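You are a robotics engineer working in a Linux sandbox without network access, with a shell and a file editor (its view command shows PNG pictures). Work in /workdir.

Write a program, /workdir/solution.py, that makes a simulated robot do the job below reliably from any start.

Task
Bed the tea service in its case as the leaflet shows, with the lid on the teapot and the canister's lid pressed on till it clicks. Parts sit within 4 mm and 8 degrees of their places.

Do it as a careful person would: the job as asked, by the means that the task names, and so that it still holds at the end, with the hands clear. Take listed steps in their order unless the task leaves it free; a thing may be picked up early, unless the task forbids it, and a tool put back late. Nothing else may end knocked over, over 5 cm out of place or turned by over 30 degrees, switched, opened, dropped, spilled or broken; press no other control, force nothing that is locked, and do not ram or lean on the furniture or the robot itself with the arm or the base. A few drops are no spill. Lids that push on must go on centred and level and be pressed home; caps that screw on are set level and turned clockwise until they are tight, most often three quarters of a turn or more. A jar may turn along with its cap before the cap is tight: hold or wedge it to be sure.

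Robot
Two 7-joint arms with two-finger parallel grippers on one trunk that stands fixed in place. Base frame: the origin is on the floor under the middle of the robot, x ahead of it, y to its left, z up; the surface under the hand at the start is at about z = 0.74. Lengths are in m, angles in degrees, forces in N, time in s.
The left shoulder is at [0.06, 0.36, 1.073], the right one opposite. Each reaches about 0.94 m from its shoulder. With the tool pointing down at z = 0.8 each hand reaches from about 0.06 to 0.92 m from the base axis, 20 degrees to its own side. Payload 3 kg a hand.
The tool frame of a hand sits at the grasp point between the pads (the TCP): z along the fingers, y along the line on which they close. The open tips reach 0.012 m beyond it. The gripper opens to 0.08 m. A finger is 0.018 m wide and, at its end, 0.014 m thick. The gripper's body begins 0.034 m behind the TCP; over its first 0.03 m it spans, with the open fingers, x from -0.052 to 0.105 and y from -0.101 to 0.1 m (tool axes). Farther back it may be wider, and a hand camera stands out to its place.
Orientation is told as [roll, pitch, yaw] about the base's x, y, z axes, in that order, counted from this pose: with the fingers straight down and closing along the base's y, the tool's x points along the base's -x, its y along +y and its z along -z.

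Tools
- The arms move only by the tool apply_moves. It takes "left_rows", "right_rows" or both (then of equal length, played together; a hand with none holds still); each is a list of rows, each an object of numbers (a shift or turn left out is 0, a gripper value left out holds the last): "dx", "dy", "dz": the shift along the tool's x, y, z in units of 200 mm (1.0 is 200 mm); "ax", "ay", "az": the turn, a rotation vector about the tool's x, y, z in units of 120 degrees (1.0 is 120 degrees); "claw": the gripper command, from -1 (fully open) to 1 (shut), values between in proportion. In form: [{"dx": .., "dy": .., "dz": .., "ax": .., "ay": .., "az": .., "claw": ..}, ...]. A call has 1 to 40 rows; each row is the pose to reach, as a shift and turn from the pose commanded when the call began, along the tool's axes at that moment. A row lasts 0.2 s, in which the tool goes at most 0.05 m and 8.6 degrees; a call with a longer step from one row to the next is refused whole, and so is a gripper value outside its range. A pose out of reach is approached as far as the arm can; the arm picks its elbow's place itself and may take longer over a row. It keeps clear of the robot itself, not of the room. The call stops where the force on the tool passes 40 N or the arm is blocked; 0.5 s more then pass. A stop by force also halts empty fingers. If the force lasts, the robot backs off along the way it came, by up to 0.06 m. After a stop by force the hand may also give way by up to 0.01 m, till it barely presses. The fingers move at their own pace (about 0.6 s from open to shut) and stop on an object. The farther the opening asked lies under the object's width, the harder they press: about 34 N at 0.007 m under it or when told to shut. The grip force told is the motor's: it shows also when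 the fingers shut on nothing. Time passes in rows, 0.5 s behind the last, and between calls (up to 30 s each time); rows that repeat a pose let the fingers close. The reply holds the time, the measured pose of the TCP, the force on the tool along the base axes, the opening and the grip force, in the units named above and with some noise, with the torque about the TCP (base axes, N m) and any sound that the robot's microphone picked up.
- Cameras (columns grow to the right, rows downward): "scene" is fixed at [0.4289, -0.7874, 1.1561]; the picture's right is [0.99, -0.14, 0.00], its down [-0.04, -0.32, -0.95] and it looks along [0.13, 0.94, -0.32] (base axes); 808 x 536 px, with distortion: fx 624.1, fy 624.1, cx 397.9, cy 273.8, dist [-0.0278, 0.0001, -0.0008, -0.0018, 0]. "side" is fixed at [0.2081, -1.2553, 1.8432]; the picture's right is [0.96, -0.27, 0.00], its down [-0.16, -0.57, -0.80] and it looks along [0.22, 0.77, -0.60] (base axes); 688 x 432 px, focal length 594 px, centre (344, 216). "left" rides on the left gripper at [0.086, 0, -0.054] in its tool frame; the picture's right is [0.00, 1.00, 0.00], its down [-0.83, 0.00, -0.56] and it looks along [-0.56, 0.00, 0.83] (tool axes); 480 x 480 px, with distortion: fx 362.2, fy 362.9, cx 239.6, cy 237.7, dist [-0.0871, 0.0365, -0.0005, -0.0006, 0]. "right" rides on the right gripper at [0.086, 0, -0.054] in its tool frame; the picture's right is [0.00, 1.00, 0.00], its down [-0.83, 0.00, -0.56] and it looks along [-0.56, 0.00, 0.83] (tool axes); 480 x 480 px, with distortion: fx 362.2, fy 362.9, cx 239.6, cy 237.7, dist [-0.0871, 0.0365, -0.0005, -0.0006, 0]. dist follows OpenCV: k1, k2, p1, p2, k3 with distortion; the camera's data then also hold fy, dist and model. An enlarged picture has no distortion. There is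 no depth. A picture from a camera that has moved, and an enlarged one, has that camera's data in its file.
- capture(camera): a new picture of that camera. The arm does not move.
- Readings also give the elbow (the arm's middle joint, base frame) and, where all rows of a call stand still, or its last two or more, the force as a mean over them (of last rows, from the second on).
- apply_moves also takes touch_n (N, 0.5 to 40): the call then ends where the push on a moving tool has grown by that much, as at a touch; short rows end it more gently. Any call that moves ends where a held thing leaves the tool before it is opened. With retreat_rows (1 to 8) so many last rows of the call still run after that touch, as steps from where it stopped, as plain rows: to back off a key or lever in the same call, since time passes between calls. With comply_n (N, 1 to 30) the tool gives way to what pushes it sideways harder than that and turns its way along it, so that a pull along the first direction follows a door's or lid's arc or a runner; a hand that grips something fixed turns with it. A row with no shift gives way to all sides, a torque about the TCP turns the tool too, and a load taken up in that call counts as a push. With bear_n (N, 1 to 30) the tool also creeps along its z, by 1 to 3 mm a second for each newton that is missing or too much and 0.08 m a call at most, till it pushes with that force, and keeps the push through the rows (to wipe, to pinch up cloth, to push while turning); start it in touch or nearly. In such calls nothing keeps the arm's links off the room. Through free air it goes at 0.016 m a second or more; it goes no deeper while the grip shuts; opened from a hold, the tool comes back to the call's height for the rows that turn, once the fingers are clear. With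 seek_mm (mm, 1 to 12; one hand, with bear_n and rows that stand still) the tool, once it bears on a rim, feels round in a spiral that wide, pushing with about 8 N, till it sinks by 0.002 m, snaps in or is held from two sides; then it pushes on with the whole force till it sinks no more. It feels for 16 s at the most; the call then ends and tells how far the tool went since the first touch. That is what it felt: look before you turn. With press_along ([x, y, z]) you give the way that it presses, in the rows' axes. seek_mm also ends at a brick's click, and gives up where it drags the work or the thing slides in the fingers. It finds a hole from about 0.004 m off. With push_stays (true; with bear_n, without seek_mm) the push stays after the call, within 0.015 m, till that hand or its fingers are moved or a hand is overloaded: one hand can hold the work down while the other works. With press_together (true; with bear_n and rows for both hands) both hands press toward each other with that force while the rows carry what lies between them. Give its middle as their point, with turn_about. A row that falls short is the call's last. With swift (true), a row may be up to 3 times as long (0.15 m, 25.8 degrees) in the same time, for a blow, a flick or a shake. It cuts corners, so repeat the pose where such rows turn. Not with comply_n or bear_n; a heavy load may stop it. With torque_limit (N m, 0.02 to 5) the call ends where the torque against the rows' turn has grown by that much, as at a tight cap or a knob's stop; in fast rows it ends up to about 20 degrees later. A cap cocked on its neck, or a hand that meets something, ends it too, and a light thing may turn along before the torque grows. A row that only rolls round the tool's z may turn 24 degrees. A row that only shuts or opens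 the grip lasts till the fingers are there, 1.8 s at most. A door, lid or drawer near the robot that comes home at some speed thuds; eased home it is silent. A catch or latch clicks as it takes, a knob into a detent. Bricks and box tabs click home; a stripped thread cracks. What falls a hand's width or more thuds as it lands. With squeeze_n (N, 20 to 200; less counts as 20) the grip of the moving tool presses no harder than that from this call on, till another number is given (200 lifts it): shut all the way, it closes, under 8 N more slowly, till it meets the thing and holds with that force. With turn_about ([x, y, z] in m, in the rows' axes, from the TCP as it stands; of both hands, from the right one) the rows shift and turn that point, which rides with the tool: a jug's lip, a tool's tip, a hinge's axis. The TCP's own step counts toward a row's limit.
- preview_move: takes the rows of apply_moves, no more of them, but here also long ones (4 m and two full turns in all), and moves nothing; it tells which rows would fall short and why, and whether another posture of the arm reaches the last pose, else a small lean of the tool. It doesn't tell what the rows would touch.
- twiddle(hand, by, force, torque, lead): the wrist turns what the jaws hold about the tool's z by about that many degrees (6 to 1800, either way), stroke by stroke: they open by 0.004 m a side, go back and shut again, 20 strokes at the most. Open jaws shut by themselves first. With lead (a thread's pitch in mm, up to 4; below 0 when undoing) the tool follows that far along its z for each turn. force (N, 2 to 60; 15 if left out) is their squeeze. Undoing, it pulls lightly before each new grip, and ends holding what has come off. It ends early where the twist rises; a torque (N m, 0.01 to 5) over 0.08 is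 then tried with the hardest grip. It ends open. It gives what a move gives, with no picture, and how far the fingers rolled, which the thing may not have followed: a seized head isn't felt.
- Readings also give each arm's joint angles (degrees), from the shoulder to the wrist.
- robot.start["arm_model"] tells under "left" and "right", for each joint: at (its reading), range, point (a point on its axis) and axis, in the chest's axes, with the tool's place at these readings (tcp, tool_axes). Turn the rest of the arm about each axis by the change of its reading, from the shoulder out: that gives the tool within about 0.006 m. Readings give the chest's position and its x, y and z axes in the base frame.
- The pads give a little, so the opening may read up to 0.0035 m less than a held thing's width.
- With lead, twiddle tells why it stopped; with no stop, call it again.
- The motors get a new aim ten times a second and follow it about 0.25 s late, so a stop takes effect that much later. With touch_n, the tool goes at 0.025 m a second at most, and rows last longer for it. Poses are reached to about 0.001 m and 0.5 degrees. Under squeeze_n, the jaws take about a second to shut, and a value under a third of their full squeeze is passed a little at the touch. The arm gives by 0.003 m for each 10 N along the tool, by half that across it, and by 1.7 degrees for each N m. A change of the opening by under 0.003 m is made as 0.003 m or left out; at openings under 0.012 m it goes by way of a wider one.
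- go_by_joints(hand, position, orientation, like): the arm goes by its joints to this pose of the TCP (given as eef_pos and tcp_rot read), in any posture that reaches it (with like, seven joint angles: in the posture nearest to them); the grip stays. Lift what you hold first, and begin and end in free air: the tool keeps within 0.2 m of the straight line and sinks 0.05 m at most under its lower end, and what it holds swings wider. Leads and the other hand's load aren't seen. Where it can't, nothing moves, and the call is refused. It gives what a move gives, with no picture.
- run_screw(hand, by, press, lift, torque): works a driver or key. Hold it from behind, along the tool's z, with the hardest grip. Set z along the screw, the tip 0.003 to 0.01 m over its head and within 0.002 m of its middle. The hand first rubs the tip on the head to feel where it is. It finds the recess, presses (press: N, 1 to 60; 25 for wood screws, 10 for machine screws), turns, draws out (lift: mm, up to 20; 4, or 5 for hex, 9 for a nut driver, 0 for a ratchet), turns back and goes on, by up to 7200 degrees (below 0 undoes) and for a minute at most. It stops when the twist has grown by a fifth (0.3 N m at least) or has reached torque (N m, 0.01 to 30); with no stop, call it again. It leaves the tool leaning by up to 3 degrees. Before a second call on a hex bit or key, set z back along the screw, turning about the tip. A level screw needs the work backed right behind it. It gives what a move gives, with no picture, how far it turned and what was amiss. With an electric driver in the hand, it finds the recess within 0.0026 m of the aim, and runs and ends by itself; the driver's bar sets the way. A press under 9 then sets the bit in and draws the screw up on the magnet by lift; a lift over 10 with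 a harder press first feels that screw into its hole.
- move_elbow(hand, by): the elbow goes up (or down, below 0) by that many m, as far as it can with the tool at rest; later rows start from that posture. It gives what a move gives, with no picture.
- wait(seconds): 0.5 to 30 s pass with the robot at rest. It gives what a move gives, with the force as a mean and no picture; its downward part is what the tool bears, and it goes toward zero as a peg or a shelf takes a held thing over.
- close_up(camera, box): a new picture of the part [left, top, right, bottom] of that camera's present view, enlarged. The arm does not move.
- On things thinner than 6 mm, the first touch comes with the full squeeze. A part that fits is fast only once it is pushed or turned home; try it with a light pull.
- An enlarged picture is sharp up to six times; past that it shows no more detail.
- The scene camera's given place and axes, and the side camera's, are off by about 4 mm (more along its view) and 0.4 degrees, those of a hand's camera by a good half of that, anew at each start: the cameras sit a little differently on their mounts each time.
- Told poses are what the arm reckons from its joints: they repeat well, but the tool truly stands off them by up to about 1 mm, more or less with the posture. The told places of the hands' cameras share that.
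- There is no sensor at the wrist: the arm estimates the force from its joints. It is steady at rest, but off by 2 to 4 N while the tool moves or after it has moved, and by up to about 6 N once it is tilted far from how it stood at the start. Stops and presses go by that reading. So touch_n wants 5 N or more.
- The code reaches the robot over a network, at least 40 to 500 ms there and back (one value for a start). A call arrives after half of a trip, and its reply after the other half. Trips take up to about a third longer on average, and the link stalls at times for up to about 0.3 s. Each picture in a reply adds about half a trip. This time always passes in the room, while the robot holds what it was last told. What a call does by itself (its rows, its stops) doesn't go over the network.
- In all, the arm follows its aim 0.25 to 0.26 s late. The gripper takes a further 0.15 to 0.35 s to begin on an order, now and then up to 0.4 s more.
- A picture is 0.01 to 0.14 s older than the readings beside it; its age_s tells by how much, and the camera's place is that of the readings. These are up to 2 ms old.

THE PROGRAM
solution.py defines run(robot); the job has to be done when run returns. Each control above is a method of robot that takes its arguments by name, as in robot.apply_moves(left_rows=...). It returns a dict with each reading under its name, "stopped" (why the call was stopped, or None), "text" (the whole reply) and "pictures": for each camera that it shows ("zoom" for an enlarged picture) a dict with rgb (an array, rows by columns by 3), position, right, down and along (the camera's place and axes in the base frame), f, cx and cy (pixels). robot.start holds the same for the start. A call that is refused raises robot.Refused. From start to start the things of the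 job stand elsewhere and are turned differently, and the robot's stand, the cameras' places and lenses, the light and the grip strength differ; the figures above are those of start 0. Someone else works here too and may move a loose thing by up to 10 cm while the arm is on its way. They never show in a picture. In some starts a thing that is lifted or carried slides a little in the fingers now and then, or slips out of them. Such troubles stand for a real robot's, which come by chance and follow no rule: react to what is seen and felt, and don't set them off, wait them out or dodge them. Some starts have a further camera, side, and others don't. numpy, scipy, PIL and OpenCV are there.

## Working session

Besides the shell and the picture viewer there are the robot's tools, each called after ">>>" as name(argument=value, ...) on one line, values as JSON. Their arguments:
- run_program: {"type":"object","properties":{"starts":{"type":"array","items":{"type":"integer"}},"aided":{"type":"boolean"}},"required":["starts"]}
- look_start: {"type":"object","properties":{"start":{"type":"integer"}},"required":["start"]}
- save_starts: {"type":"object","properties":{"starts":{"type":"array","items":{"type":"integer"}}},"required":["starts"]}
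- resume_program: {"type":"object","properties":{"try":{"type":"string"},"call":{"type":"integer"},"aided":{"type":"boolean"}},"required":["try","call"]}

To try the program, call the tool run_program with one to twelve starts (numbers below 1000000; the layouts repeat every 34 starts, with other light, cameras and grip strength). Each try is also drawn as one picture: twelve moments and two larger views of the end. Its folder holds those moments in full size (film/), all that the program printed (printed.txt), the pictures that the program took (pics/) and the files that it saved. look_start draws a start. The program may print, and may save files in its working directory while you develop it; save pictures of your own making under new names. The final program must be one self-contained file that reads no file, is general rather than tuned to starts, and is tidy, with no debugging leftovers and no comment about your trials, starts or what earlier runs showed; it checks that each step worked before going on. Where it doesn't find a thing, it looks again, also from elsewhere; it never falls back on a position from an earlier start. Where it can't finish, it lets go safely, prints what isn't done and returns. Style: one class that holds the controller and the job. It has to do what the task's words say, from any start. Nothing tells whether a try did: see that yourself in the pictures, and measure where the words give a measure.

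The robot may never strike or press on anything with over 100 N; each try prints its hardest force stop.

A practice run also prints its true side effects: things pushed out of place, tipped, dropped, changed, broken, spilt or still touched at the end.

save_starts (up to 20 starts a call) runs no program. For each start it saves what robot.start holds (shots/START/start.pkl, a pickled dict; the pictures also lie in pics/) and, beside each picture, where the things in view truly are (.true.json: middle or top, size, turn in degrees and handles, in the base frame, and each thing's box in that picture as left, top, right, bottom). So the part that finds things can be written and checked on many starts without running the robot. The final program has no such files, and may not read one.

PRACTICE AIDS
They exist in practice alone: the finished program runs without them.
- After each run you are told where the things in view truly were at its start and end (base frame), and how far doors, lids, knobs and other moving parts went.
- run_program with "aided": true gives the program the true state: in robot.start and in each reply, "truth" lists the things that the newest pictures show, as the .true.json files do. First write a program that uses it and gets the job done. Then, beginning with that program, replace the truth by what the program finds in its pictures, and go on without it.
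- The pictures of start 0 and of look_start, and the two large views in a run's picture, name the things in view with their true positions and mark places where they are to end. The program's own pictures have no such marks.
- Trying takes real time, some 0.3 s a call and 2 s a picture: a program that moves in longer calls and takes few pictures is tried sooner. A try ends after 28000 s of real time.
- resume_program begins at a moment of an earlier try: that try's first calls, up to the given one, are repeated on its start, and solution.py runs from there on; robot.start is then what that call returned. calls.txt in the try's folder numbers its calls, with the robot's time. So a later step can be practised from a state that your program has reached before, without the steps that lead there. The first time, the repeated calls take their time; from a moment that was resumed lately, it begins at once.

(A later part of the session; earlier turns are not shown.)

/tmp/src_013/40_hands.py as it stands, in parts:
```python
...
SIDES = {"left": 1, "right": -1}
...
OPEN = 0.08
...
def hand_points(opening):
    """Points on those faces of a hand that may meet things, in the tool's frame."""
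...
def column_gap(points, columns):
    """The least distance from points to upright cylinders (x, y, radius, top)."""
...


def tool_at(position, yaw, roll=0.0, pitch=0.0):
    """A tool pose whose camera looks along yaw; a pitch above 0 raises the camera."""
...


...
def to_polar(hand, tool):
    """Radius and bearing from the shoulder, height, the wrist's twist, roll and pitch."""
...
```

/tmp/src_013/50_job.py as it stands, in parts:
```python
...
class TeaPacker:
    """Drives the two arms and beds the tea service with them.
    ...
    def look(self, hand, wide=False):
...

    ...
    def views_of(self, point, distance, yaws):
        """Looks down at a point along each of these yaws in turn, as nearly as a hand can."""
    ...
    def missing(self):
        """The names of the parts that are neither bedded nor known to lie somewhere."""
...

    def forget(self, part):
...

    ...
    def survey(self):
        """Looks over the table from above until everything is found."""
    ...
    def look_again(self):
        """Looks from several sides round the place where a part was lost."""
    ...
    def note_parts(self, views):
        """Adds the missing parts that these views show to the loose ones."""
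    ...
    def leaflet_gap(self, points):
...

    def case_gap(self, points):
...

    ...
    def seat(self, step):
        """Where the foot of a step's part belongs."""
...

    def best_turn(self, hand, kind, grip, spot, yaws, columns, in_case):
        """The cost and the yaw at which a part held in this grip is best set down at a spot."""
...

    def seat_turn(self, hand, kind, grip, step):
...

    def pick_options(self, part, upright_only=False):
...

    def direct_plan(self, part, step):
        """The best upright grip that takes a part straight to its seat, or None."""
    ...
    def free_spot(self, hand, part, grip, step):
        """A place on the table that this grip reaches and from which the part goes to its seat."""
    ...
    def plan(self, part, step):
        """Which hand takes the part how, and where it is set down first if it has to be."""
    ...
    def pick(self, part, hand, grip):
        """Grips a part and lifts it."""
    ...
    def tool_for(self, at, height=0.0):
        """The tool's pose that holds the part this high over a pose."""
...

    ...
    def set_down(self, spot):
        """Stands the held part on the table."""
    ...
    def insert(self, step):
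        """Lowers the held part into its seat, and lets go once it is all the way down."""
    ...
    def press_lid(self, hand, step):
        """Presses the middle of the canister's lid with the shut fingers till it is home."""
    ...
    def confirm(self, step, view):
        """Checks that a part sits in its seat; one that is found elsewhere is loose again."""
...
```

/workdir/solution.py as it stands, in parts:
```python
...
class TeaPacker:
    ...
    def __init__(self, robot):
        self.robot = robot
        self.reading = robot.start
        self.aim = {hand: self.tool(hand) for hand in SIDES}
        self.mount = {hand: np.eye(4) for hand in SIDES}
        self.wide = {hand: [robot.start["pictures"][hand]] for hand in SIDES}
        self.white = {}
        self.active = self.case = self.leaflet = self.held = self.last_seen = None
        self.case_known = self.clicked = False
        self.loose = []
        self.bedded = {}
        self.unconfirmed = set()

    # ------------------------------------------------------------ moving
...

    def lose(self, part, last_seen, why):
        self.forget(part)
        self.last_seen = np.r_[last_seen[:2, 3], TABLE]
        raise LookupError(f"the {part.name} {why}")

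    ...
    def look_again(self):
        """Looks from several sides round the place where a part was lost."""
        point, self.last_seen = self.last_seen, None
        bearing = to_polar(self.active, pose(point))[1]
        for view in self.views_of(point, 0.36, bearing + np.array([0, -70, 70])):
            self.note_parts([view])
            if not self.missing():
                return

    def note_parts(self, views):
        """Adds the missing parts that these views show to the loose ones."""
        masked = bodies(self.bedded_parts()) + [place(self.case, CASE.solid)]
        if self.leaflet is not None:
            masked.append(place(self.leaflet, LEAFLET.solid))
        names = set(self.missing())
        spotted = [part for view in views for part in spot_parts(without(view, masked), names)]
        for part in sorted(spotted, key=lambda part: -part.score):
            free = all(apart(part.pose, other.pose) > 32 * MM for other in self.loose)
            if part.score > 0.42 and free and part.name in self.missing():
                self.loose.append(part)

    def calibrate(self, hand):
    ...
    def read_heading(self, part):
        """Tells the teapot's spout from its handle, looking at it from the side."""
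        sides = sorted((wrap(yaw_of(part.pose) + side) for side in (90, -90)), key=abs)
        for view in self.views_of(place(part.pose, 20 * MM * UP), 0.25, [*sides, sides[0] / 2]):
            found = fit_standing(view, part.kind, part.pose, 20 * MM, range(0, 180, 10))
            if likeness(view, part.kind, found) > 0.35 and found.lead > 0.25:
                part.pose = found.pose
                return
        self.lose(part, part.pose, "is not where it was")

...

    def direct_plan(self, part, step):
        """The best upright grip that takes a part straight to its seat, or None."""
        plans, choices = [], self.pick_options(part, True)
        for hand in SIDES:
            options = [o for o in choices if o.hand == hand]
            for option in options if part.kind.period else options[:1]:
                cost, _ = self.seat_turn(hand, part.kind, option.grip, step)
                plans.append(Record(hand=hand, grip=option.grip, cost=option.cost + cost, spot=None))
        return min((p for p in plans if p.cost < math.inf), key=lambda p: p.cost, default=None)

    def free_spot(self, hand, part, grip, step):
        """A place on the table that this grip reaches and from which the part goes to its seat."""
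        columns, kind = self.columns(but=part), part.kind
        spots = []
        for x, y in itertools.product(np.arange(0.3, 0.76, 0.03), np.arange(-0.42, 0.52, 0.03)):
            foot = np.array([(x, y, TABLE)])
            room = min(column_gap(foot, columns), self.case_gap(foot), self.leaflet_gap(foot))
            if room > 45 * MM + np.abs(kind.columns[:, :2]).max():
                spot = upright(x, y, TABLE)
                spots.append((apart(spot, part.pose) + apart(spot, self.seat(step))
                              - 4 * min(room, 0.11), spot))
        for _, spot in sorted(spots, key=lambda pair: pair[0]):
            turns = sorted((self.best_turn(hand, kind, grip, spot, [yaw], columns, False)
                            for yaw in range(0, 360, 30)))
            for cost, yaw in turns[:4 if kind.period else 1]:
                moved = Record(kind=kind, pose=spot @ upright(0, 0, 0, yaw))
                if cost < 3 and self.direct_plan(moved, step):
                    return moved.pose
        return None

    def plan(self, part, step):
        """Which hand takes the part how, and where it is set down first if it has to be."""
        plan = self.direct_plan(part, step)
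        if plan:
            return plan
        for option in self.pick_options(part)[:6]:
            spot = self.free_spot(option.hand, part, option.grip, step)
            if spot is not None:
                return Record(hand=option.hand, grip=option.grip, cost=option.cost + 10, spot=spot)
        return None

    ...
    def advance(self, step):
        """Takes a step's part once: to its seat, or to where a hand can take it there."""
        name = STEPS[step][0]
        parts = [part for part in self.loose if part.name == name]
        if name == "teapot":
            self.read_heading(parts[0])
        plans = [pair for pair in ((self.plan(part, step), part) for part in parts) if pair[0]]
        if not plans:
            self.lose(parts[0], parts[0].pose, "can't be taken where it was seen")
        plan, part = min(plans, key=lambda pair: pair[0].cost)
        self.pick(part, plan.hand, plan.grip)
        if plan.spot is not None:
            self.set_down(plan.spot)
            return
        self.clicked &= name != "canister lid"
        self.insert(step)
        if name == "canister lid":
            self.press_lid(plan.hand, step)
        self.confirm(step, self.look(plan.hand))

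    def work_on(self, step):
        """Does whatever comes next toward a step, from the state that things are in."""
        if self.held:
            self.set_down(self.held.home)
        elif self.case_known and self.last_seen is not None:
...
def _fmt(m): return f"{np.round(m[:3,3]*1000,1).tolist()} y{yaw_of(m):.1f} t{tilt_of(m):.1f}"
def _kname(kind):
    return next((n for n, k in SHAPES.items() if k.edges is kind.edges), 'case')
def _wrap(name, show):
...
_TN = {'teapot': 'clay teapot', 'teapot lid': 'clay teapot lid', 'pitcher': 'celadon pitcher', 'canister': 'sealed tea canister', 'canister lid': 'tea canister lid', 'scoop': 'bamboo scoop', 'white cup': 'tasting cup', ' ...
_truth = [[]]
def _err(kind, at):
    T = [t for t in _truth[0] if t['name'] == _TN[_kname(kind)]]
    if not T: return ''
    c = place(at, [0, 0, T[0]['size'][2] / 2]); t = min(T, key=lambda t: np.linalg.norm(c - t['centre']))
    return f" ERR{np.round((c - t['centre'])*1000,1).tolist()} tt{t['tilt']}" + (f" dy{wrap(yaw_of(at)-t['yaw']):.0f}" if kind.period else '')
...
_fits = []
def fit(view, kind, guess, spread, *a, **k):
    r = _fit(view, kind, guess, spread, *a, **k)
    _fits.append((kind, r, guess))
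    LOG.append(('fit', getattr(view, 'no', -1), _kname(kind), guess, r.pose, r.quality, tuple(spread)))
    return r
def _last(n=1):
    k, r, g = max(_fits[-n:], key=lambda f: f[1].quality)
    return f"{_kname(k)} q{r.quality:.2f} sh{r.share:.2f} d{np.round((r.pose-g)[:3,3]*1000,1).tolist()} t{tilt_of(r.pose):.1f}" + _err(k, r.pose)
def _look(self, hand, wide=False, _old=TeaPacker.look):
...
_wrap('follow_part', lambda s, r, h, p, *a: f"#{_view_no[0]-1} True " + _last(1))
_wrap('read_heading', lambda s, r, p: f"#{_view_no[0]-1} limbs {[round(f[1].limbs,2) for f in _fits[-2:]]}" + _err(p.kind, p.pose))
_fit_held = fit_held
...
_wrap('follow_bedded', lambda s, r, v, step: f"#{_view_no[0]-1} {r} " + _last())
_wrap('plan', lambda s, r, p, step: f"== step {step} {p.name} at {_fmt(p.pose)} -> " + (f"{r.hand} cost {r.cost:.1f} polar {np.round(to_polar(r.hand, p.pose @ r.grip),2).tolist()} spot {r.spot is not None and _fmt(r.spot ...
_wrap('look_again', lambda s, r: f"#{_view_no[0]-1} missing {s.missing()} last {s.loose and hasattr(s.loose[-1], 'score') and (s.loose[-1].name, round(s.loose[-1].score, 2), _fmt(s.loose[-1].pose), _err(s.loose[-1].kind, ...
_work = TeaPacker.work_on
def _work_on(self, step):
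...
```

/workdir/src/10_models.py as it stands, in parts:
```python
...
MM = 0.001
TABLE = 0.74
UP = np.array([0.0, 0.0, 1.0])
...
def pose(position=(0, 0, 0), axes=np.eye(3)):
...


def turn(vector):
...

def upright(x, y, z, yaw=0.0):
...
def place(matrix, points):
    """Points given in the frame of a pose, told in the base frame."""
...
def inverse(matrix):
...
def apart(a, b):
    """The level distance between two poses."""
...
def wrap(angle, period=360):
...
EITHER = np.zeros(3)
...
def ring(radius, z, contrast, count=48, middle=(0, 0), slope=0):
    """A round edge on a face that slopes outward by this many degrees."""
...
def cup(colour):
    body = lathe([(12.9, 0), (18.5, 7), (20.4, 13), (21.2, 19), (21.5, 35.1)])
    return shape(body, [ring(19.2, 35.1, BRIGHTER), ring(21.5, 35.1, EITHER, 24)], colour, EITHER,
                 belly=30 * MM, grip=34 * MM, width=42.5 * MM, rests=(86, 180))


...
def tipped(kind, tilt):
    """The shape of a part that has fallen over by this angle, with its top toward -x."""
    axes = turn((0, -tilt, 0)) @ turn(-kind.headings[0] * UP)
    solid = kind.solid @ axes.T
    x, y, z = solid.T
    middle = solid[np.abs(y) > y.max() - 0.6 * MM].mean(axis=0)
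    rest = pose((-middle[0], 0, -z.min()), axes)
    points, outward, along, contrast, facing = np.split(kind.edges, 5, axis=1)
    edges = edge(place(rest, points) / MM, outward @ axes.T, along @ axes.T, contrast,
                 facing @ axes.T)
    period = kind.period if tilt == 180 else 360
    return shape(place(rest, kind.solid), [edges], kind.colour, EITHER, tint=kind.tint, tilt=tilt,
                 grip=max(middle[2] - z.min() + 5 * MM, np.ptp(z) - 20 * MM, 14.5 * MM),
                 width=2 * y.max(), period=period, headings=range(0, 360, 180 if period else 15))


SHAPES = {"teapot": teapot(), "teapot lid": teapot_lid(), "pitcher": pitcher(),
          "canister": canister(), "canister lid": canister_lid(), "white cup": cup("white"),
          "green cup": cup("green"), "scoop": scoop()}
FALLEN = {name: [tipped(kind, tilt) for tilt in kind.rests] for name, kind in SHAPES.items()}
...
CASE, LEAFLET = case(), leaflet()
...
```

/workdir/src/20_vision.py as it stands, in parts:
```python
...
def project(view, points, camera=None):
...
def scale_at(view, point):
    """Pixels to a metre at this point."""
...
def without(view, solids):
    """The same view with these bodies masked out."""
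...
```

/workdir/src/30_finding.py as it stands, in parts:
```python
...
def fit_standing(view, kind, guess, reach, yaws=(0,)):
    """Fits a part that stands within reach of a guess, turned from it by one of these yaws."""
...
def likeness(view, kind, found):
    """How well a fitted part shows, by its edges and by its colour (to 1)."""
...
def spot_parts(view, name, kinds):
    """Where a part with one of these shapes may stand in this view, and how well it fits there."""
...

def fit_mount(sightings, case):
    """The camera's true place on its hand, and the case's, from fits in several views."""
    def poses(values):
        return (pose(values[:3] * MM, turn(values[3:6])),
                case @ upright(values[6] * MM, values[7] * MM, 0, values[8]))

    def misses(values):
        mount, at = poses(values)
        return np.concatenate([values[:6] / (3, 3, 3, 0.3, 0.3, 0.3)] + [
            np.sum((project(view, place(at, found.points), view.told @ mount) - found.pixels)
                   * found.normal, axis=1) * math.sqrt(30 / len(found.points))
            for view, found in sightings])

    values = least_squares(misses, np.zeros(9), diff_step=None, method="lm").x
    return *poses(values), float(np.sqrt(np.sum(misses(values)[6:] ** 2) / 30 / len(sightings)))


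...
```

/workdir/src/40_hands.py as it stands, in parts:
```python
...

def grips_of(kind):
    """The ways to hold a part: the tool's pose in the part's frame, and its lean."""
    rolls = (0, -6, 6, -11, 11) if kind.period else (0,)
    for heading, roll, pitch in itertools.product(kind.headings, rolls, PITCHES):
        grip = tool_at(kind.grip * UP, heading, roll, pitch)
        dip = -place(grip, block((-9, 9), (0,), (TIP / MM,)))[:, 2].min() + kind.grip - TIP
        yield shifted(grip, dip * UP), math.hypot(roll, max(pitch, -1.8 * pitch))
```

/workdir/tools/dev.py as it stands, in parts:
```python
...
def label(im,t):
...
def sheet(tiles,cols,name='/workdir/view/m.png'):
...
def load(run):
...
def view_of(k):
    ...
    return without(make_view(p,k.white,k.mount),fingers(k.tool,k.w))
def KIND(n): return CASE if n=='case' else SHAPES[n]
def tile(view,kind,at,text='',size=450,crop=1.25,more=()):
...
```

View /workdir/view/m.png

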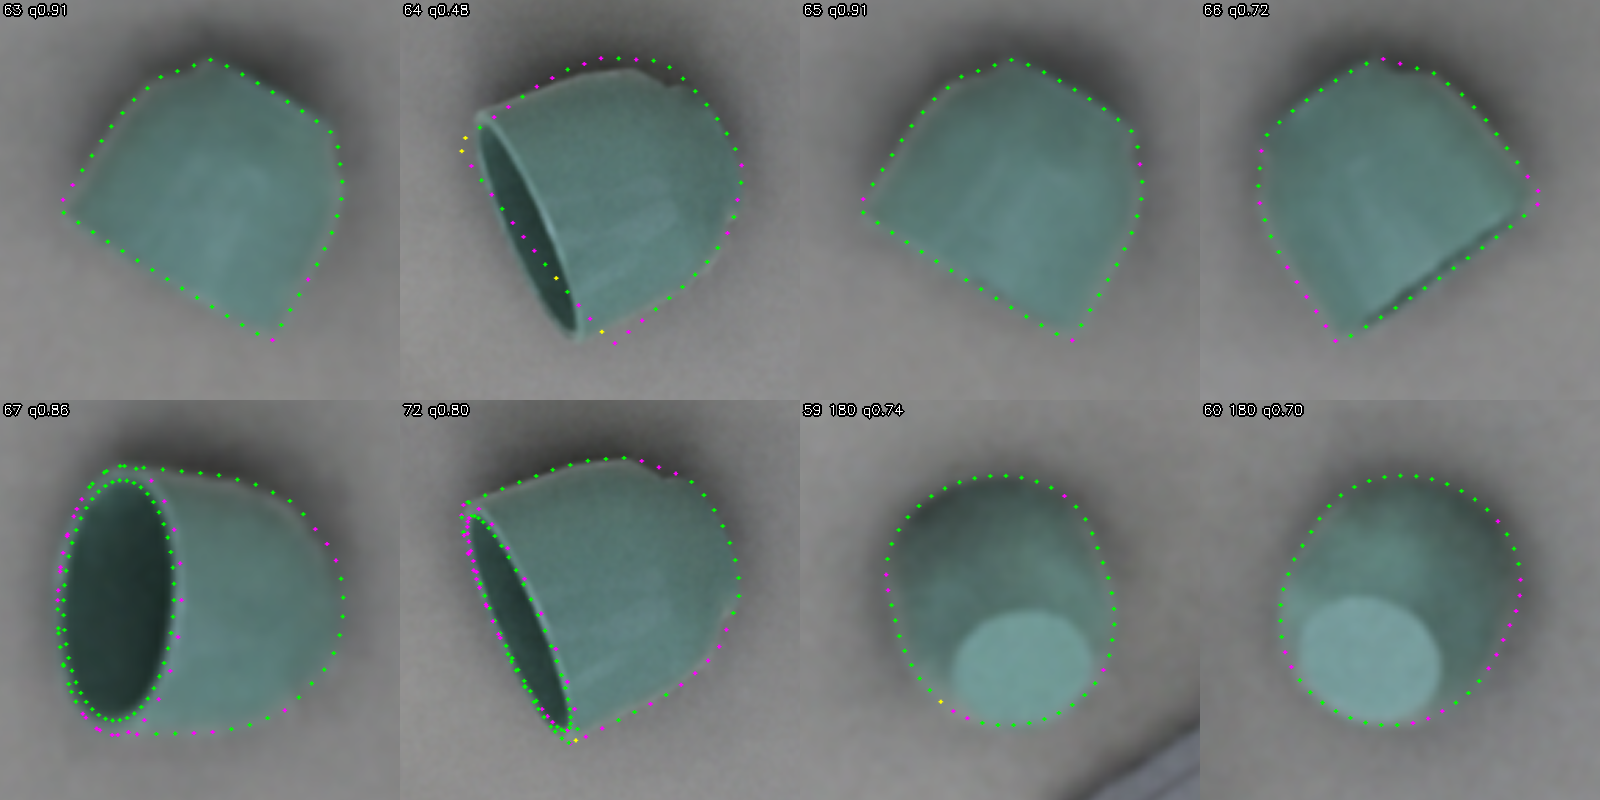

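```bash
cd /workdir && python - <<'E'
def sub(p,a,b,n=1):
    s=open(p).read(); assert s.count(a)>=1,(p,a); open(p,'w').write(s.replace(a,b) if n==0 else s.replace(a,b,n))
V='src/20_vision.py'; F='src/30_finding.py'; M='src/10_models.py'; H='src/40_hands.py'; J='src/50_job.py'
sub(M,"rests=(86, 180)","rests=(63, 88, 180)")
sub(M,'''    points, outward, along, contrast, facing = np.split(kind.edges, 5, axis=1)
''','''    sole = np.linalg.norm(kind.solid[0, :2]) / MM
    edges = np.vstack([kind.edges, ring(sole, 0, EITHER, 24, slope=180)][:1 if kind.period else 2])
    points, outward, along, contrast, facing = np.split(edges, 5, axis=1)
''')
sub(H,'''def grips_of(kind):''','''def righting_pitch(kind, inside):
    """The hand's pitch at which a fallen part, held like this, would be upright."""
    x, _, z = inside[:3, :3] @ turn((0, -kind.tilt, 0)) @ UP
    return math.degrees(math.atan2(x, -z)) % 360


def grips_of(kind):''')
sub(F,'''def fit_mount(''','''def agreement(views, part):
    """How well a part fits in all those views that show it."""
    fits = [(view, fit_standing(view, part.kind, part.pose, 4 * MM)) for view in views]
    scores = [likeness(view, part.kind, found) for view, found in fits if found.share > 0.6]
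    return float(np.mean([part.score] + scores))


def fit_mount(''')
sub(J,'''        self.unconfirmed = set()
''','''        self.upset = set()
        self.unconfirmed = set()
''')
sub(J,'''    def lose(self, part, last_seen, why):
        self.forget(part)
        self.last_seen = np.r_[last_seen[:2, 3], TABLE]
        raise''','''    def lose_track(self, part, last_seen):
        self.forget(part)
        self.upset.add(part.name)
        self.last_seen = np.r_[last_seen[:2, 3], TABLE]

    def lose(self, part, last_seen, why):
        self.lose_track(part, last_seen)
        raise''')
sub(J,'''        for view in self.views_of(point, 0.36, bearing + np.array([0, -70, 70])):
            self.note_parts([view])
            if not self.missing():
                return
''','''        known, views = self.loose, []
        for view in self.views_of(point, 0.36, bearing + np.array([0, -70, 70])):
            self.loose = list(known)
            views.append(view)
            self.note_parts(views)
            if not self.missing() and all(part.score > 0.7 and not part.kind.tilt
                                          for part in self.loose[len(known):]):
                return
''')
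sub(J,'''        names = set(self.missing())
        spotted = [part for view in views for part in spot_parts(without(view, masked), names)]
        for part in sorted(spotted, key=lambda part: -part.score):
            free = all(apart(part.pose, other.pose) > 32 * MM for other in self.loose)
            if part.score > 0.42 and free and part.name in self.missing():
                self.loose.append(part)
''','''        views, spotted = [without(view, masked) for view in views], []
        for view, name in itertools.product(views, sorted(set(self.missing()))):
            kinds = [SHAPES[name]] + (FALLEN[name] if name in self.upset else [])
            spotted += [part for part in spot_parts(view, name, kinds) if part.score > 0.42]
        for part in spotted if self.upset else ():
            part.score = agreement(views, part)
        for part in sorted(spotted, key=lambda part: -part.score):
            free = all(apart(part.pose, other.pose) > 32 * MM for other in self.loose)
            if free and part.name in self.missing():
                self.loose.append(part)
''')
sub(J,'''            found = fit_standing(view, part.kind, part.pose, 20 * MM, range(0, 180, 10))
            if likeness(view, part.kind, found) > 0.35 and found.lead > 0.25:''','''            found = fit_standing(view, part.kind, part.pose, 20 * MM)
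            if likeness(view, part.kind, found) > 0.45 and found.lead > 0.12:''')
s=open(J).read()
a=s.index('    def direct_plan('); b=s.index('    def plan(')
s=s[:a]+'''    def direct_plan(self, part, step):
        """The best grip that takes a part straight to its seat, or that rights a fallen one."""
        kind, plans = part.kind, []
        if kind.tilt:
            for option in self.pick_options(part):
                pitch = righting_pitch(kind, inverse(option.grip))
                if pitch < max(kind.tilt, 90) + 1:
                    plans.append((option.cost + max(pitch - 60, 0) / 3, option))
        else:
            choices = self.pick_options(part, True)
            for hand in SIDES:
                options = [o for o in choices if o.hand == hand]
                plans += [(o.cost + self.seat_turn(hand, kind, o.grip, step)[0], o)
                          for o in (options if kind.period else options[:1])]
        cost, best = min(plans, key=lambda pair: pair[0], default=(math.inf, None))
        if cost == math.inf:
            return None
        return Record(hand=best.hand, grip=best.grip, cost=cost, spot=None)

    def free_spots(self, part, *near):
        """Places on the table with room for a part, the handiest first."""
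        columns, spots = self.columns(but=part), []
        for x, y in itertools.product(np.arange(0.3, 0.76, 0.03), np.arange(-0.42, 0.52, 0.03)):
            foot = np.array([(x, y, TABLE)])
            room = min(column_gap(foot, columns), self.case_gap(foot), self.leaflet_gap(foot))
            if room > 45 * MM + np.abs(part.kind.columns[:, :2]).max():
                spot = upright(x, y, TABLE)
                spots.append((sum(apart(spot, at) for at in near) - 4 * min(room, 0.11), spot))
        return [spot for _, spot in sorted(spots, key=lambda pair: pair[0])]

    def stopover(self, hand, part, grip, step):
        """A place on the table that this grip reaches and from which the part can go on."""
        columns, kind = self.columns(but=part), part.kind
        for spot in self.free_spots(part, part.pose, self.seat(step)):
            turns = sorted((self.best_turn(hand, kind, grip, spot, [yaw], columns, False)
                            for yaw in range(0, 360, 30)))
            for cost, yaw in turns[:8 if kind.period else 1]:
                moved = Record(kind=kind, pose=spot @ upright(0, 0, 0, yaw))
                if cost < 3 and self.direct_plan(moved, step):
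                    return moved.pose
        return None

    def righting_spot(self):
        """Where the held part is let go, tipped as far toward upright as the hand can tip it."""
        part, columns = self.held, self.columns()
        for pitch in range(min(round(righting_pitch(part.kind, part.pose)), 85), -1, -1):
            tool = tool_at((0, 0, 0), 0, 0, pitch)
            foot = place(tool @ part.pose, part.kind.solid)[:, 2].min()
            heel = place(tool, hand_points(OPEN))[:, 2].min()
            if heel > foot:
                break
        height = max(-foot, 3.5 * MM - heel)
        for spot in self.free_spots(part, part.home, pose((0.5, 0.1 * SIDES[part.hand], 0))):
            for aside in (0, -20, 20, -40, 40):
                tool = tool_at(place(spot, height * UP), to_polar(part.hand, spot)[1] + aside, 0, pitch)
                if self.cost(part.hand, tool, part.kind, OPEN, columns, False) < 2:
                    return tool @ part.pose
        raise LookupError(f"there is no room to right the {part.name}")

'''+s[b:]
s=s.replace("spot = self.free_spot(option.hand","spot = self.stopover(option.hand")
s=s.replace('''            self.set_down(plan.spot)
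            return
        self.clicked &= name != "canister lid"
        self.insert(step)
        if name == "canister lid":
            self.press_lid(plan.hand, step)
        self.confirm(step, self.look(plan.hand))
''','''            self.set_down(plan.spot)
        elif part.kind.tilt:
            spot = self.righting_spot()
            self.set_down(spot)
            self.lose_track(self.loose[-1], spot)
        else:
            self.clicked &= name != "canister lid"
            self.insert(step)
            if name == "canister lid":
                self.press_lid(plan.hand, step)
            self.confirm(step, self.look(plan.hand))
''')
open(J,'w').write(s)

K='tools/hook.py'
sub(K,"""    return next((n for n, k in SHAPES.items() if k.edges is kind.edges), 'case')""",
"""    return next((n for n, k in SHAPES.items() if k.edges is kind.edges or any(f is kind for f in FALLEN[n])), 'case')
def _tag(kind): return _kname(kind) + (f'@{kind.tilt}' if kind.tilt else '')""")
sub(K,"""    c = place(at, [0, 0, T[0]['size'][2] / 2]);""","""    c = place(at, [0, 0, T[0]['size'][2] / 2] if not kind.tilt else (kind.solid.min(0) + kind.solid.max(0)) / 2);""")
sub(K,"getattr(view, 'no', -1), _kname(kind)","getattr(view, 'no', -1), _tag(kind)",0)
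sub(K,"""    return f"{_kname(k)} q""","""    return f"{_tag(k)} q""")
sub(K,"""limbs {[round(f[1].limbs,2) for f in _fits[-2:]]}""","""lead {_fits[-1][1].lead:.2f}""")
sub(K,"== step {step} {p.name} at","== step {step} {_tag(p.kind)} at")
sub(K,"(s.loose[-1].name, round(s.loose[-1].score, 2)","(_tag(s.loose[-1].kind), round(float(s.loose[-1].score), 2)")
sub(K,"""f"{p.name}:{p.score:.2f}\"""","""f"{_tag(p.kind)}:{p.score:.2f}\"""")
sub(K,"_work = TeaPacker.work_on","""_wrap('righting_spot', lambda s, r: f"{_fmt(r)} tool {np.round(to_polar(s.held.hand, s.tool_for(r)), 3).tolist()} want {righting_pitch(s.held.kind, s.held.pose):.0f}")
_work = TeaPacker.work_on""")
sub('tools/dev.py',"def KIND(n): return CASE if n=='case' else SHAPES[n]","def KIND(n): return CASE if n=='case' else SHAPES[n] if '@' not in n else tipped(SHAPES[n.split('@')[0]],int(n.split('@')[1]))")
E
cat > tools/tip.py <<'E'


# ======== experiment: tips parts over first
_rp = righting_pitch
def _tip(self, name, times):
    global righting_pitch
    part = next(p for p in self.loose if p.name == name and not p.kind.tilt)
    for n in range(times):
        def rank(o):
            pitch = _rp(part.kind, inverse(o.grip))
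            return o.cost + (wrap(pitch) if part.kind.tilt < 120 else pitch) / 2
        kind = part.kind
        if not kind.tilt and name != 'teapot lid':
            part.kind = Record(**{**vars(kind), 'grip': max(kind.height * .5 + 6 * MM, 14.5 * MM)})
        options = self.pick_options(part)
        o = min(options, key=rank)
        self.pick(part, o.hand, o.grip)
        righting_pitch = lambda *a: 85
        try: spot = self.righting_spot()
        finally: righting_pitch = _rp
        self.set_down(spot); self.lose_track(self.loose[-1], spot)
        self.look_again()
        print('TIPPED', name, [(t['name'], t['centre'], t['tilt']) for t in _truth[0] if t['name'] == _TN[name]])
        if name in self.missing(): return
        part = self.loose[-1]
_run = TeaPacker.run
def _tip_run(self):
    self.survey()
    for name, times in TIPS:
        try: _tip(self, name, times)
        except LookupError as e:
            print('Trying tip failed', e)
            if self.held: self.set_down(self.held.home)
            if self.last_seen is not None: self.look_again()
    _run(self)
TeaPacker.run = _tip_run
E
cat > tools/build.sh <<'E'
#!/bin/bash
cd /workdir; cat src/*.py > solution.py
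if [ "$1" = dev ]; then cat tools/hook.py >> solution.py; fi
if [ -n "$2" ]; then cat tools/tip.py >> solution.py; echo "TIPS = $2" >> solution.py; fi
python -c "import solution" && wc -l solution.py
E
tools/build.sh dev "[('green cup',1),('white cup',2),('pitcher',1),('canister',2),('canister lid',2),('scoop',1),('teapot lid',1)]"
```

```text
1532 solution.py
```

>>> run_program(starts=[0,25], aided=true)

```text
start 0: the program ran to its end; ended at 1282 s after 742 calls; force stops 0; side effects: none; picture: runs/014_start0/film.png
truly, at the start (base frame, m): tea service case middle [0.458, 0.08, 0.756], turned 73.0 degrees; clay teapot middle [0.419, 0.336, 0.762], turned -88.0 degrees; clay teapot lid middle [0.471, -0.158, 0.751], turned -59.0 degrees; celadon pitcher middle [0.735, -0.142, 0.768], turned 77.0 degrees; tasting cup middle [0.828, 0.361, 0.758], turned 142.0 degrees; tasting cup middle [0.628, 0.18, 0.758], turned 79.0 degrees; tasting cup middle [0.685, -0.223, 0.758], turned -157.0 degrees; tasting cup middle [0.657, 0.352, 0.758], turned -123.0 degrees; sealed tea canister middle [0.704, 0.156, 0.766], turned 38.0 degrees; bamboo scoop middle [0.576, -0.148, 0.748], turned -31.0 degrees; tea canister lid middle [0.636, 0.436, 0.746], turned -113.0 degrees
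truly, at the end (base frame, m): tea service case middle [0.458, 0.08, 0.756], turned 73.0 degrees; clay teapot middle [0.399, 0.022, 0.774], turned 72.0 degrees; clay teapot lid middle [0.401, 0.024, 0.8], turned -160.0 degrees; celadon pitcher middle [0.427, 0.116, 0.78], turned 105.0 degrees; tasting cup middle [0.47, -0.038, 0.77], turned 125.0 degrees; tasting cup middle [0.502, 0.068, 0.77], turned -116.0 degrees; tasting cup middle [0.485, 0.016, 0.77], turned -174.0 degrees; tasting cup middle [0.519, 0.121, 0.77], turned -98.0 degrees; sealed tea canister middle [0.451, 0.187, 0.778], turned -10.0 degrees; bamboo scoop middle [0.53, 0.174, 0.771], turned 73.0 degrees; tea canister lid middle [0.533, 0.439, 0.746], turned -59.0 degrees
Trying tip failed the pitcher is not where it was
Trying tip failed the canister is not where it was
Trying again: the canister lid does not go in
Trying again: the canister lid does not go in
Trying again: the canister lid does not go in
Trying again: the canister lid does not go in
Trying again: the canister lid does not go in
Trying again: the canister lid does not go in
Trying again: the canister lid does not go in
Not done: the canister lid is not in its place.

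start 25: the program ran to its end; ended at 1719 s after 768 calls; force stops 0; side effects: none; picture: runs/014_start25/film.png
truly, at the start (base frame, m): tea service case middle [0.447, 0.111, 0.756], turned -82.0 degrees; clay teapot middle [0.575, 0.416, 0.762], turned -49.0 degrees; clay teapot lid middle [0.691, -0.028, 0.751], turned 134.0 degrees; celadon pitcher middle [0.616, -0.115, 0.768], turned -29.0 degrees; tasting cup middle [0.434, 0.363, 0.758], turned 130.0 degrees; tasting cup middle [0.675, -0.291, 0.758], turned -117.0 degrees; tasting cup middle [0.517, -0.116, 0.758], turned -24.0 degrees; tasting cup middle [0.74, 0.215, 0.758], turned 99.0 degrees; sealed tea canister middle [0.37, -0.09, 0.766], turned -85.0 degrees; bamboo scoop middle [0.711, 0.119, 0.748], turned 140.0 degrees; tea canister lid middle [0.757, 0.455, 0.746], turned -137.0 degrees
truly, at the end (base frame, m): 
Trying tip failed the green cup is not where it was
Trying tip failed the white cup is not where it was
Trying tip failed the pitcher is not where it was
Trying tip failed the canister is not where it was
Trying tip failed the left hand did not get there
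Trying again: the teapot slipped out of the fingers
Trying again: the teapot is not where it was
Trying again: the teapot is not where it was
Trying again: the teapot is not where it was
Trying again: the teapot is not where it was
Trying again: the teapot is not where it was
Trying again: the canister slipped out of the fingers
Trying again: the canister lid does not go in
Trying again: the canister lid does not go in
Trying again: the canister lid does not go in
Trying again: the canister lid does not go in
Trying again: the canister lid does not go in
Trying again: the canister lid does not go in
Trying again: the canister lid does not go in
Trying again: the canister lid slipped out of the fingers
Not done: the teapot is not in its place.
Not done: the teapot lid is not in its place.
Not done: the canister lid is not in its place.
```

```bash
cd /workdir && cat > tools/tips.py <<'E'
import re,sys
for l in open(f'/workdir/runs/{int(sys.argv[1]):03d}_start{sys.argv[2]}/log.txt'):
    if any(k in l for k in('TIPPED','righting','look_again','SETBACK','Trying tip','thud','Error')) or ('plan:' in l and '@' in l):
        l=re.sub(r"'(tasting cup|celadon pitcher|sealed tea canister|tea canister lid|bamboo scoop|clay teapot lid)', |np.float64|, 740.0| t0.0|missing \[\] last |'",'',l.rstrip()); print(l[:170])
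E
python tools/tips.py 14 0 | head -70
```

```text
79 righting_spot: [543.7, 264.7, 763.9] y55.1 t89.0 tool [0.518, -10.008, 0.765, 65.0, 0.0, 65.0] want 85
108 look_again: #16 (green cup@63, 0.88, [558.7, 275.8] y-164.3,  ERR[1.4, 0.0, 5.2] tt63 dy84)
TIPPED green cup [([0.828, 0.361, 0.758], 0), ([0.551, 0.274, 0.759], 63), ([0.685, -0.223, 0.758], 0), ([0.657, 0.352, 0.758], 0)]
129 righting_spot: [611.3, 347.6, 763.3] y77.2 t88.0 tool [0.571, -3.013, 0.764, 5.0, 0.0, 64.0] want 85
165 look_again: #23 (white cup@63, 0.96, [630.3, 337.0] y142.5,  ERR[1.1, -1.0, 4.2] tt63 dy-149)
TIPPED white cup [([0.828, 0.361, 0.758], 0), ([0.551, 0.274, 0.759], 63), ([0.685, -0.223, 0.758], 0), ([0.624, 0.342, 0.76], 63)]
195 righting_spot: [609.4, 355.1, 759.8] y128.2 t88.5 tool [0.571, -3.013, 0.764, 5.0, 0.0, 64.0] want 85
229 look_again: #32 (white cup@180, 0.84, [631.0, 334.6] y0.0, )
TIPPED white cup []
Trying tip failed the pitcher is not where it was
267 look_again: #37 (pitcher, 0.68, [734.9, -142.5] y0.0, )
Trying tip failed the canister is not where it was
289 look_again: #41 (canister, 0.71, [704.1, 153.8] y-0.0, )
304 righting_spot: [555.3, 441.3, 766.3] y89.5 t89.7 tool [0.518, 10.008, 0.767, 65.0, 0.0, 66.0] want 85
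322 look_again: #46 (canister lid, 0.89, [584.6, 462.5] y-0.0, )
TIPPED canister lid []
336 righting_spot: [555.1, 440.5, 767.8] y74.8 t92.2 tool [0.518, 10.008, 0.769, 65.0, -0.0, 68.0] want 85
358 look_again: #52 (canister lid, 0.86, [535.6, 437.9] y-0.0, )
TIPPED canister lid []
376 righting_spot: [562.1, -194.2, 785.5] y149.6 t102.2 tool [0.541, 19.44, 0.782, -5.0, -0.0, 78.0] want 85
395 look_again: #57 (scoop, 0.97, [537.2, -235.7] y149.4, )
TIPPED scoop []
408 righting_spot: [392.5, -174.2, 761.8] y-88.3 t83.9 tool [0.402, 26.565, 0.759, -85.0, 0.0, 60.0] want 85
438 look_again: #64 (teapot lid, 0.72, [367.2, -165.3] y-0.0, )
TIPPED teapot lid []
641 #100 SETBACK canister q0.93 sh0.55 d[-0.3, -0.2, 0.3] t0.3 | None
706 #112 SETBACK canister q0.94 sh0.53 d[-0.0, -0.3, 0.4] t0.3 | None
771 #124 SETBACK canister q0.92 sh0.55 d[-0.1, -0.3, 0.5] t0.4 | None
838 #136 SETBACK canister q0.95 sh0.57 d[0.2, -0.2, 0.3] t0.2 | None
906 #148 SETBACK canister q0.95 sh0.56 d[0.3, -0.1, 0.3] t0.3 | None
973 #160 SETBACK canister q0.97 sh0.53 d[0.5, -0.1, 0.3] t0.4 | None
1037 #172 SETBACK canister q0.95 sh0.55 d[0.8, -0.1, 0.3] t0.3 | None
1051 plan: == step 5 white cup@180 at [631.0, 334.6] y0.0 -> left cost 37.8 polar [0.57, -2.55, 0.76, -42.45, -0.0, -24.0] spot False
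1080 plan: == step 6 green cup@63 at [558.7, 275.8] y-164.3 -> left cost 1.8 polar [0.51, -9.58, 0.77, -109.68, 0.0, 0.0] spot False
1117 plan: == step 7 green cup@63 at [558.7, 275.8] y-164.3 -> left cost 1.8 polar [0.51, -9.58, 0.77, -109.68, 0.0, 0.0] spot False
1139 righting_spot: [452.3, 331.9, 755.5] y-3.1 t62.6 tool [0.421, -4.086, 0.771, 45.0, -0.0, 63.0] want 63
1158 look_again: #190 (green cup, 0.75, [475.4, 331.5] y-0.0, )
1187 plan: == step 8 white cup@180 at [631.0, 334.6] y0.0 -> left cost 37.7 polar [0.57, -2.55, 0.76, -42.45, -0.0, -24.0] spot False
1200 righting_spot: [616.6, 341.4, 764.8] y47.0 t90.1 tool [0.571, -3.013, 0.767, 5.0, -0.0, 66.0] want 156
1217 look_again: #201 (white cup, 0.87, [651.3, 309.7] y-0.0,  ERR[0.3, -0.3, -0.5] tt0)
```

```bash
cd /workdir/tools && grep -n "failed" -B3 ../runs/014_start0/log.txt | cut -c1-200 | head; cat > crop.py <<'E'
from dev import *
tiles=[]
for a in sys.argv[1:]:
    if a.startswith('@'):
        r,s=a[1:].split(','); L,K=load(f'/workdir/runs/{int(r):03d}_start{s}'); tag=s; continue
    no,x,y=a.split(':'); k=K[int(no)]; v=view_of(k); P=np.array([float(x)*MM,float(y)*MM,.755]); c=project(v,P); w=scale_at(v,P)*.05; size=400
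    kk=size/(2*w); M=np.array([[kk,0,size/2-kk*c[0]],[0,kk,size/2-kk*c[1]]])
    im=cv2.warpAffine(np.clip(v.rgb*(135/np.median(v.rgb)),0,255).astype(np.uint8),M,(size,size),flags=cv2.INTER_CUBIC)
    tiles.append(label(im,f's{tag} #{no}'))
sheet(tiles,4)
E
python crop.py @14,0 46:585:462 47:585:462 48:585:462 52:536:438 57:537:-236 62:367:-165 63:367:-165 64:367:-165 34:735:-142 39:704:154 30:631:335 32:631:335
```

```text
27-229 look_again: #32 missing [] last ('white cup@180', 0.84, '[631.0, 334.6, 740.0] y0.0 t0.0', '')
28-TIPPED white cup []
29-246 follow_part: #33 True pitcher q0.75 sh1.00 d[-1.6, -1.4, 0.0] t0.0
30:Trying tip failed the pitcher is not where it was
31-267 look_again: #37 missing [] last ('pitcher', 0.68, '[734.9, -142.5, 740.0] y0.0 t0.0', '')
32-274 follow_part: #38 True canister q0.87 sh1.00 d[0.2, -1.2, 0.0] t0.0
33:Trying tip failed the canister is not where it was
```

View /workdir/view/m.png

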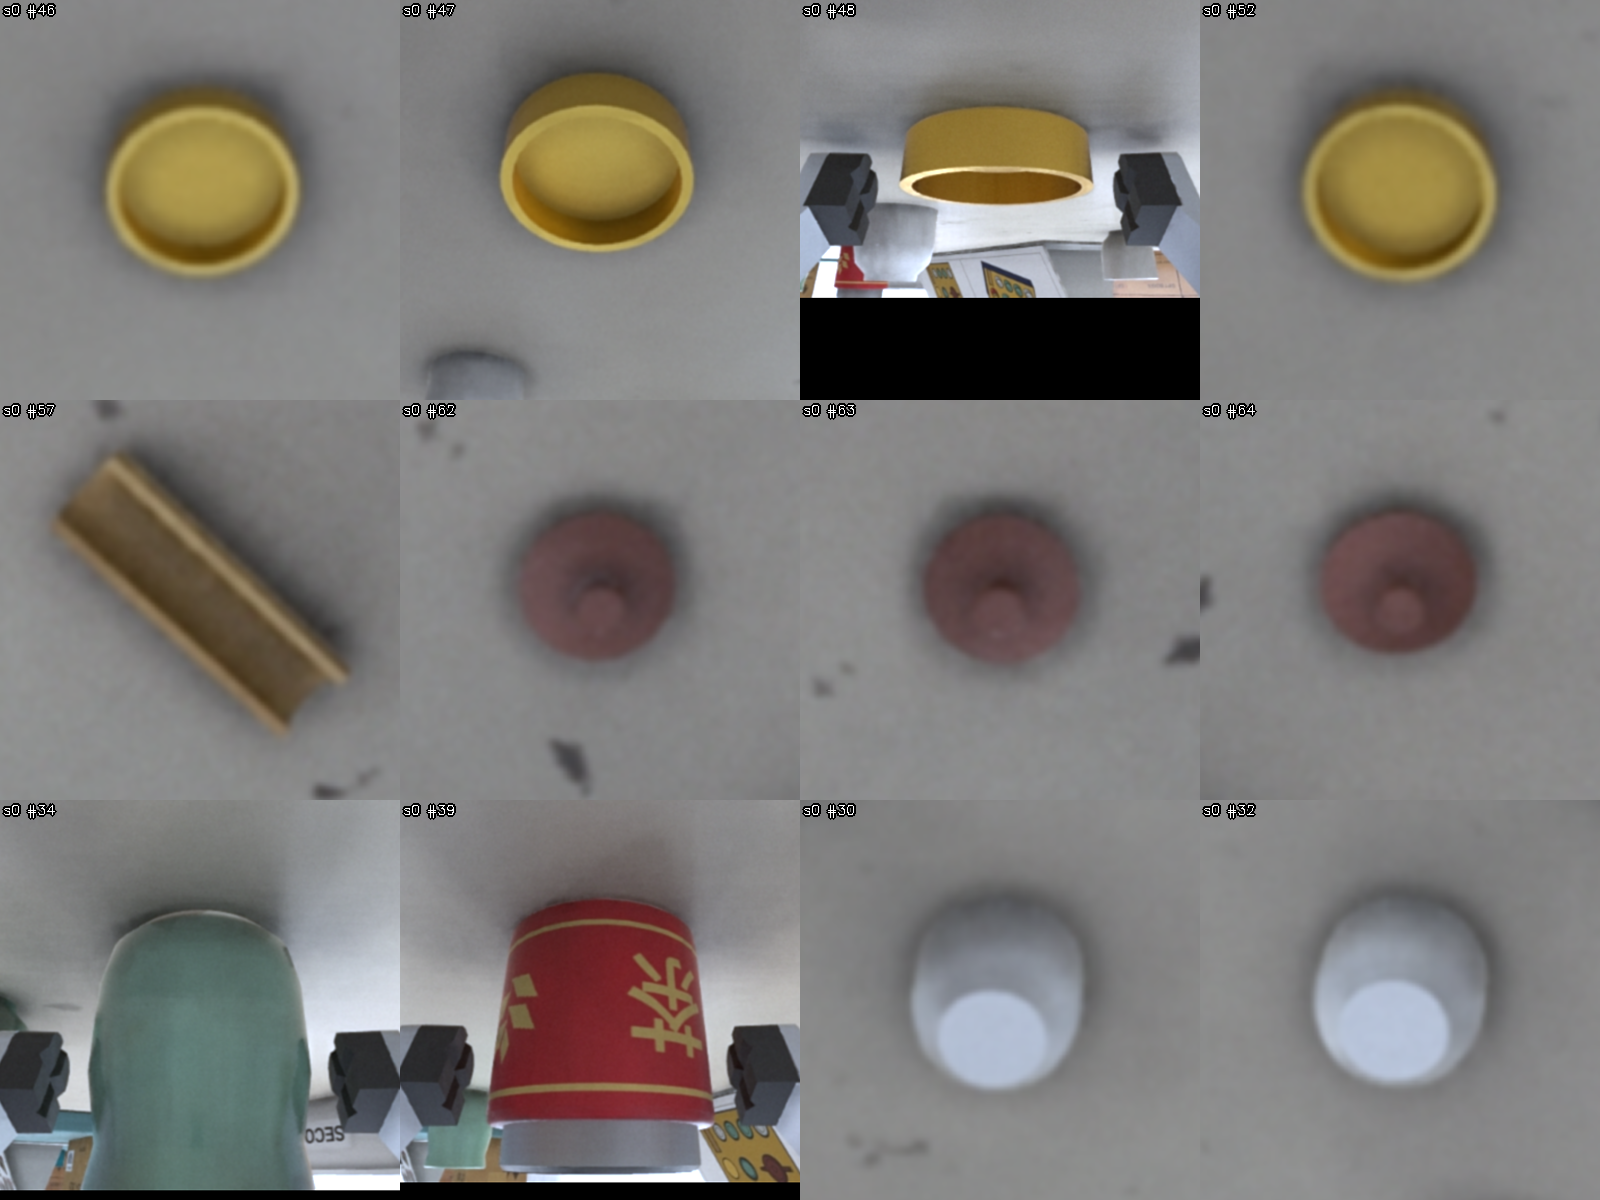

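```bash
cd /workdir && python tools/tips.py 14 25 | head -44; grep -n -B3 "did not get there" runs/014_start25/log.txt | cut -c1-330
```

```text
Trying tip failed the green cup is not where it was
79 look_again: #11 (green cup, 0.88, [579.2, -304.0] y-0.0,  ERR[1.2, 0.0, -0.5] tt0)
Trying tip failed the white cup is not where it was
100 look_again: #14 (white cup, 0.91, [433.1, 363.2] y0.0,  ERR[-0.9, 0.2, -0.5] tt0)
Trying tip failed the pitcher is not where it was
118 look_again: #17 (pitcher, 0.75, [615.6, -113.8] y-0.0,  ERR[-0.4, 1.2, 0.0] tt0)
Trying tip failed the canister is not where it was
153 look_again: #22 (canister, 0.71, [370.5, -88.5] y0.0,  ERR[0.5, 1.5, 0.0] tt0)
174 righting_spot: [589.2, 283.9, 766.8] y-19.5 t90.7 tool [0.547, -9.462, 0.768, 5.0, -0.0, 67.0] want 85
192 look_again: #27 (canister lid, 0.92, [621.3, 264.4] y0.0,  ERR[-0.7, 0.4, 0.5] tt180)
TIPPED canister lid [([0.622, 0.264, 0.746], 180)]
207 righting_spot: [589.1, 283.4, 766.9] y55.6 t91.0 tool [0.547, -9.462, 0.768, 5.0, -0.0, 67.0] want 85
236 look_again: #34 (canister lid@180, 0.93, [579.6, 301.5] y-0.0, )
TIPPED canister lid []
261 righting_spot: [402.6, -210.5, 785.1] y92.7 t102.7 tool [0.39, 22.62, 0.783, -65.0, 0.0, 79.0] want 85
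279 look_again: #39 (scoop, 0.97, [353.6, -213.0] y92.9, )
TIPPED scoop []
304 righting_spot: [572.3, 112.1, 761.8] y105.9 t87.1 tool [0.591, -23.962, 0.763, 85.0, -0.0, 63.0] want 85
Trying tip failed the left hand did not get there
344 #48 SETBACK teapot q0.69 sh0.77 d[0.7, -1.9, 0.0] | stopped in row 4 (left hand): the held thing left the tool; the commanded pose is now the measured one
357 look_again: #51 (teapot, 0.46, [662.9, 440.8] y-68.7, )
378 #54 SETBACK teapot q0.41 sh1.00 d[-2.3, -0.4, 0.0] | None
392 look_again: #57 (teapot, 0.38, [661.7, 442.3] y97.4, )
413 #60 SETBACK teapot q0.46 sh1.00 d[1.2, -0.4, 0.0] | None
427 look_again: #63 missing [teapot] last False
668 #75 SETBACK teapot q0.41 sh1.00 d[-1.8, -0.5, 0.0] | None
681 look_again: #78 (teapot, 0.39, [662.4, 440.6] y-72.3, )
702 #81 SETBACK teapot q0.40 sh1.00 d[0.3, 0.7, 0.0] | None
716 look_again: #84 (teapot, 0.39, [662.7, 440.8] y-72.1, )
736 #87 SETBACK teapot q0.41 sh1.00 d[0.0, 0.3, 0.0] | None
750 look_again: #90 missing [teapot] last (pitcher, 0.66, [616.2, -114.2] y0.0, )
1031 #108 SETBACK canister q0.86 sh0.94 d[-1.2, -2.5, 0.0] | stopped in row 4 (left hand): the held thing left the tool; the commanded pose is now the measured one
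1034 look_again: #109 (canister, 0.74, [395.8, -98.6] y0.0, )
1117 #127 SETBACK canister q0.91 sh0.57 d[0.9, 0.4, 0.8] t0.8 ERR[0.7, -0.3, 0.8] tt0 | None
1186 #139 SETBACK canister q0.92 sh0.56 d[1.0, 0.0, 0.8] t0.7 ERR[0.8, -0.3, 0.8] tt0 | None
1254 #151 SETBACK canister q0.95 sh0.57 d[0.9, 0.1, 0.9] t0.8 ERR[0.8, -0.3, 0.9] tt0 | None
1322 #163 SETBACK canister q0.90 sh0.52 d[0.9, -0.1, 0.9] t0.7 ERR[0.7, 0.8, 0.8] tt0 | None
1392 #175 SETBACK canister q0.94 sh0.53 d[0.9, -0.2, 1.0] t0.7 ERR[0.8, 0.5, 1.0] tt0 | None
1461 #187 SETBACK canister q0.93 sh0.54 d[0.9, -0.2, 1.0] t0.7 ERR[0.6, 0.2, 1.0] tt0 | None
1527 #199 SETBACK canister q0.90 sh0.52 d[0.7, -0.2, 0.9] t0.7 ERR[0.5, 0.4, 0.9] tt0 | None
1536 #200 SETBACK canister lid q0.35 sh0.90 d[-0.5, -0.0, -0.5] t10.5 ERR[5.5, 2.4, -5.1] tt180 | stopped in row 17 (left hand): the held thing left the tool; the command
1544 look_again: #202 (canister lid, 0.94, [592.6, 302.6] y-0.0, )
43-307 play: left ok=False miss[55.0, -79.0, 0.0] F[-1.2, 1.4, -0.6] w0.0116 {} left hand out of reach, approached as far as the arm can: row 9 (row 9: joint 1 at its end (1 is at the shoulder); short by 0.009 m and 7.0 degrees)
44-308 play: left ok=False miss[0.8, 2.4, -34.9] F[-1.0, 0.0, -1.6] w0.0116 {} left hand out of reach, approached as far as the arm can: row 3 (row 3: joint 1 at its end (1 is at the shoulder); short by 0.012 m and 0.0 degrees)
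45-310 play: left ok=False miss[55.6, -75.1, 57.3] F[0.1, -0.8, -2.3] w0.0116 {} left hand out of reach, approached as far as the arm can: row 1 (row 1: joint 1 at its end (1 is at the shoulder); short by 0.009 m and 7.0 degrees)
46:Trying tip failed the left hand did not get there
```

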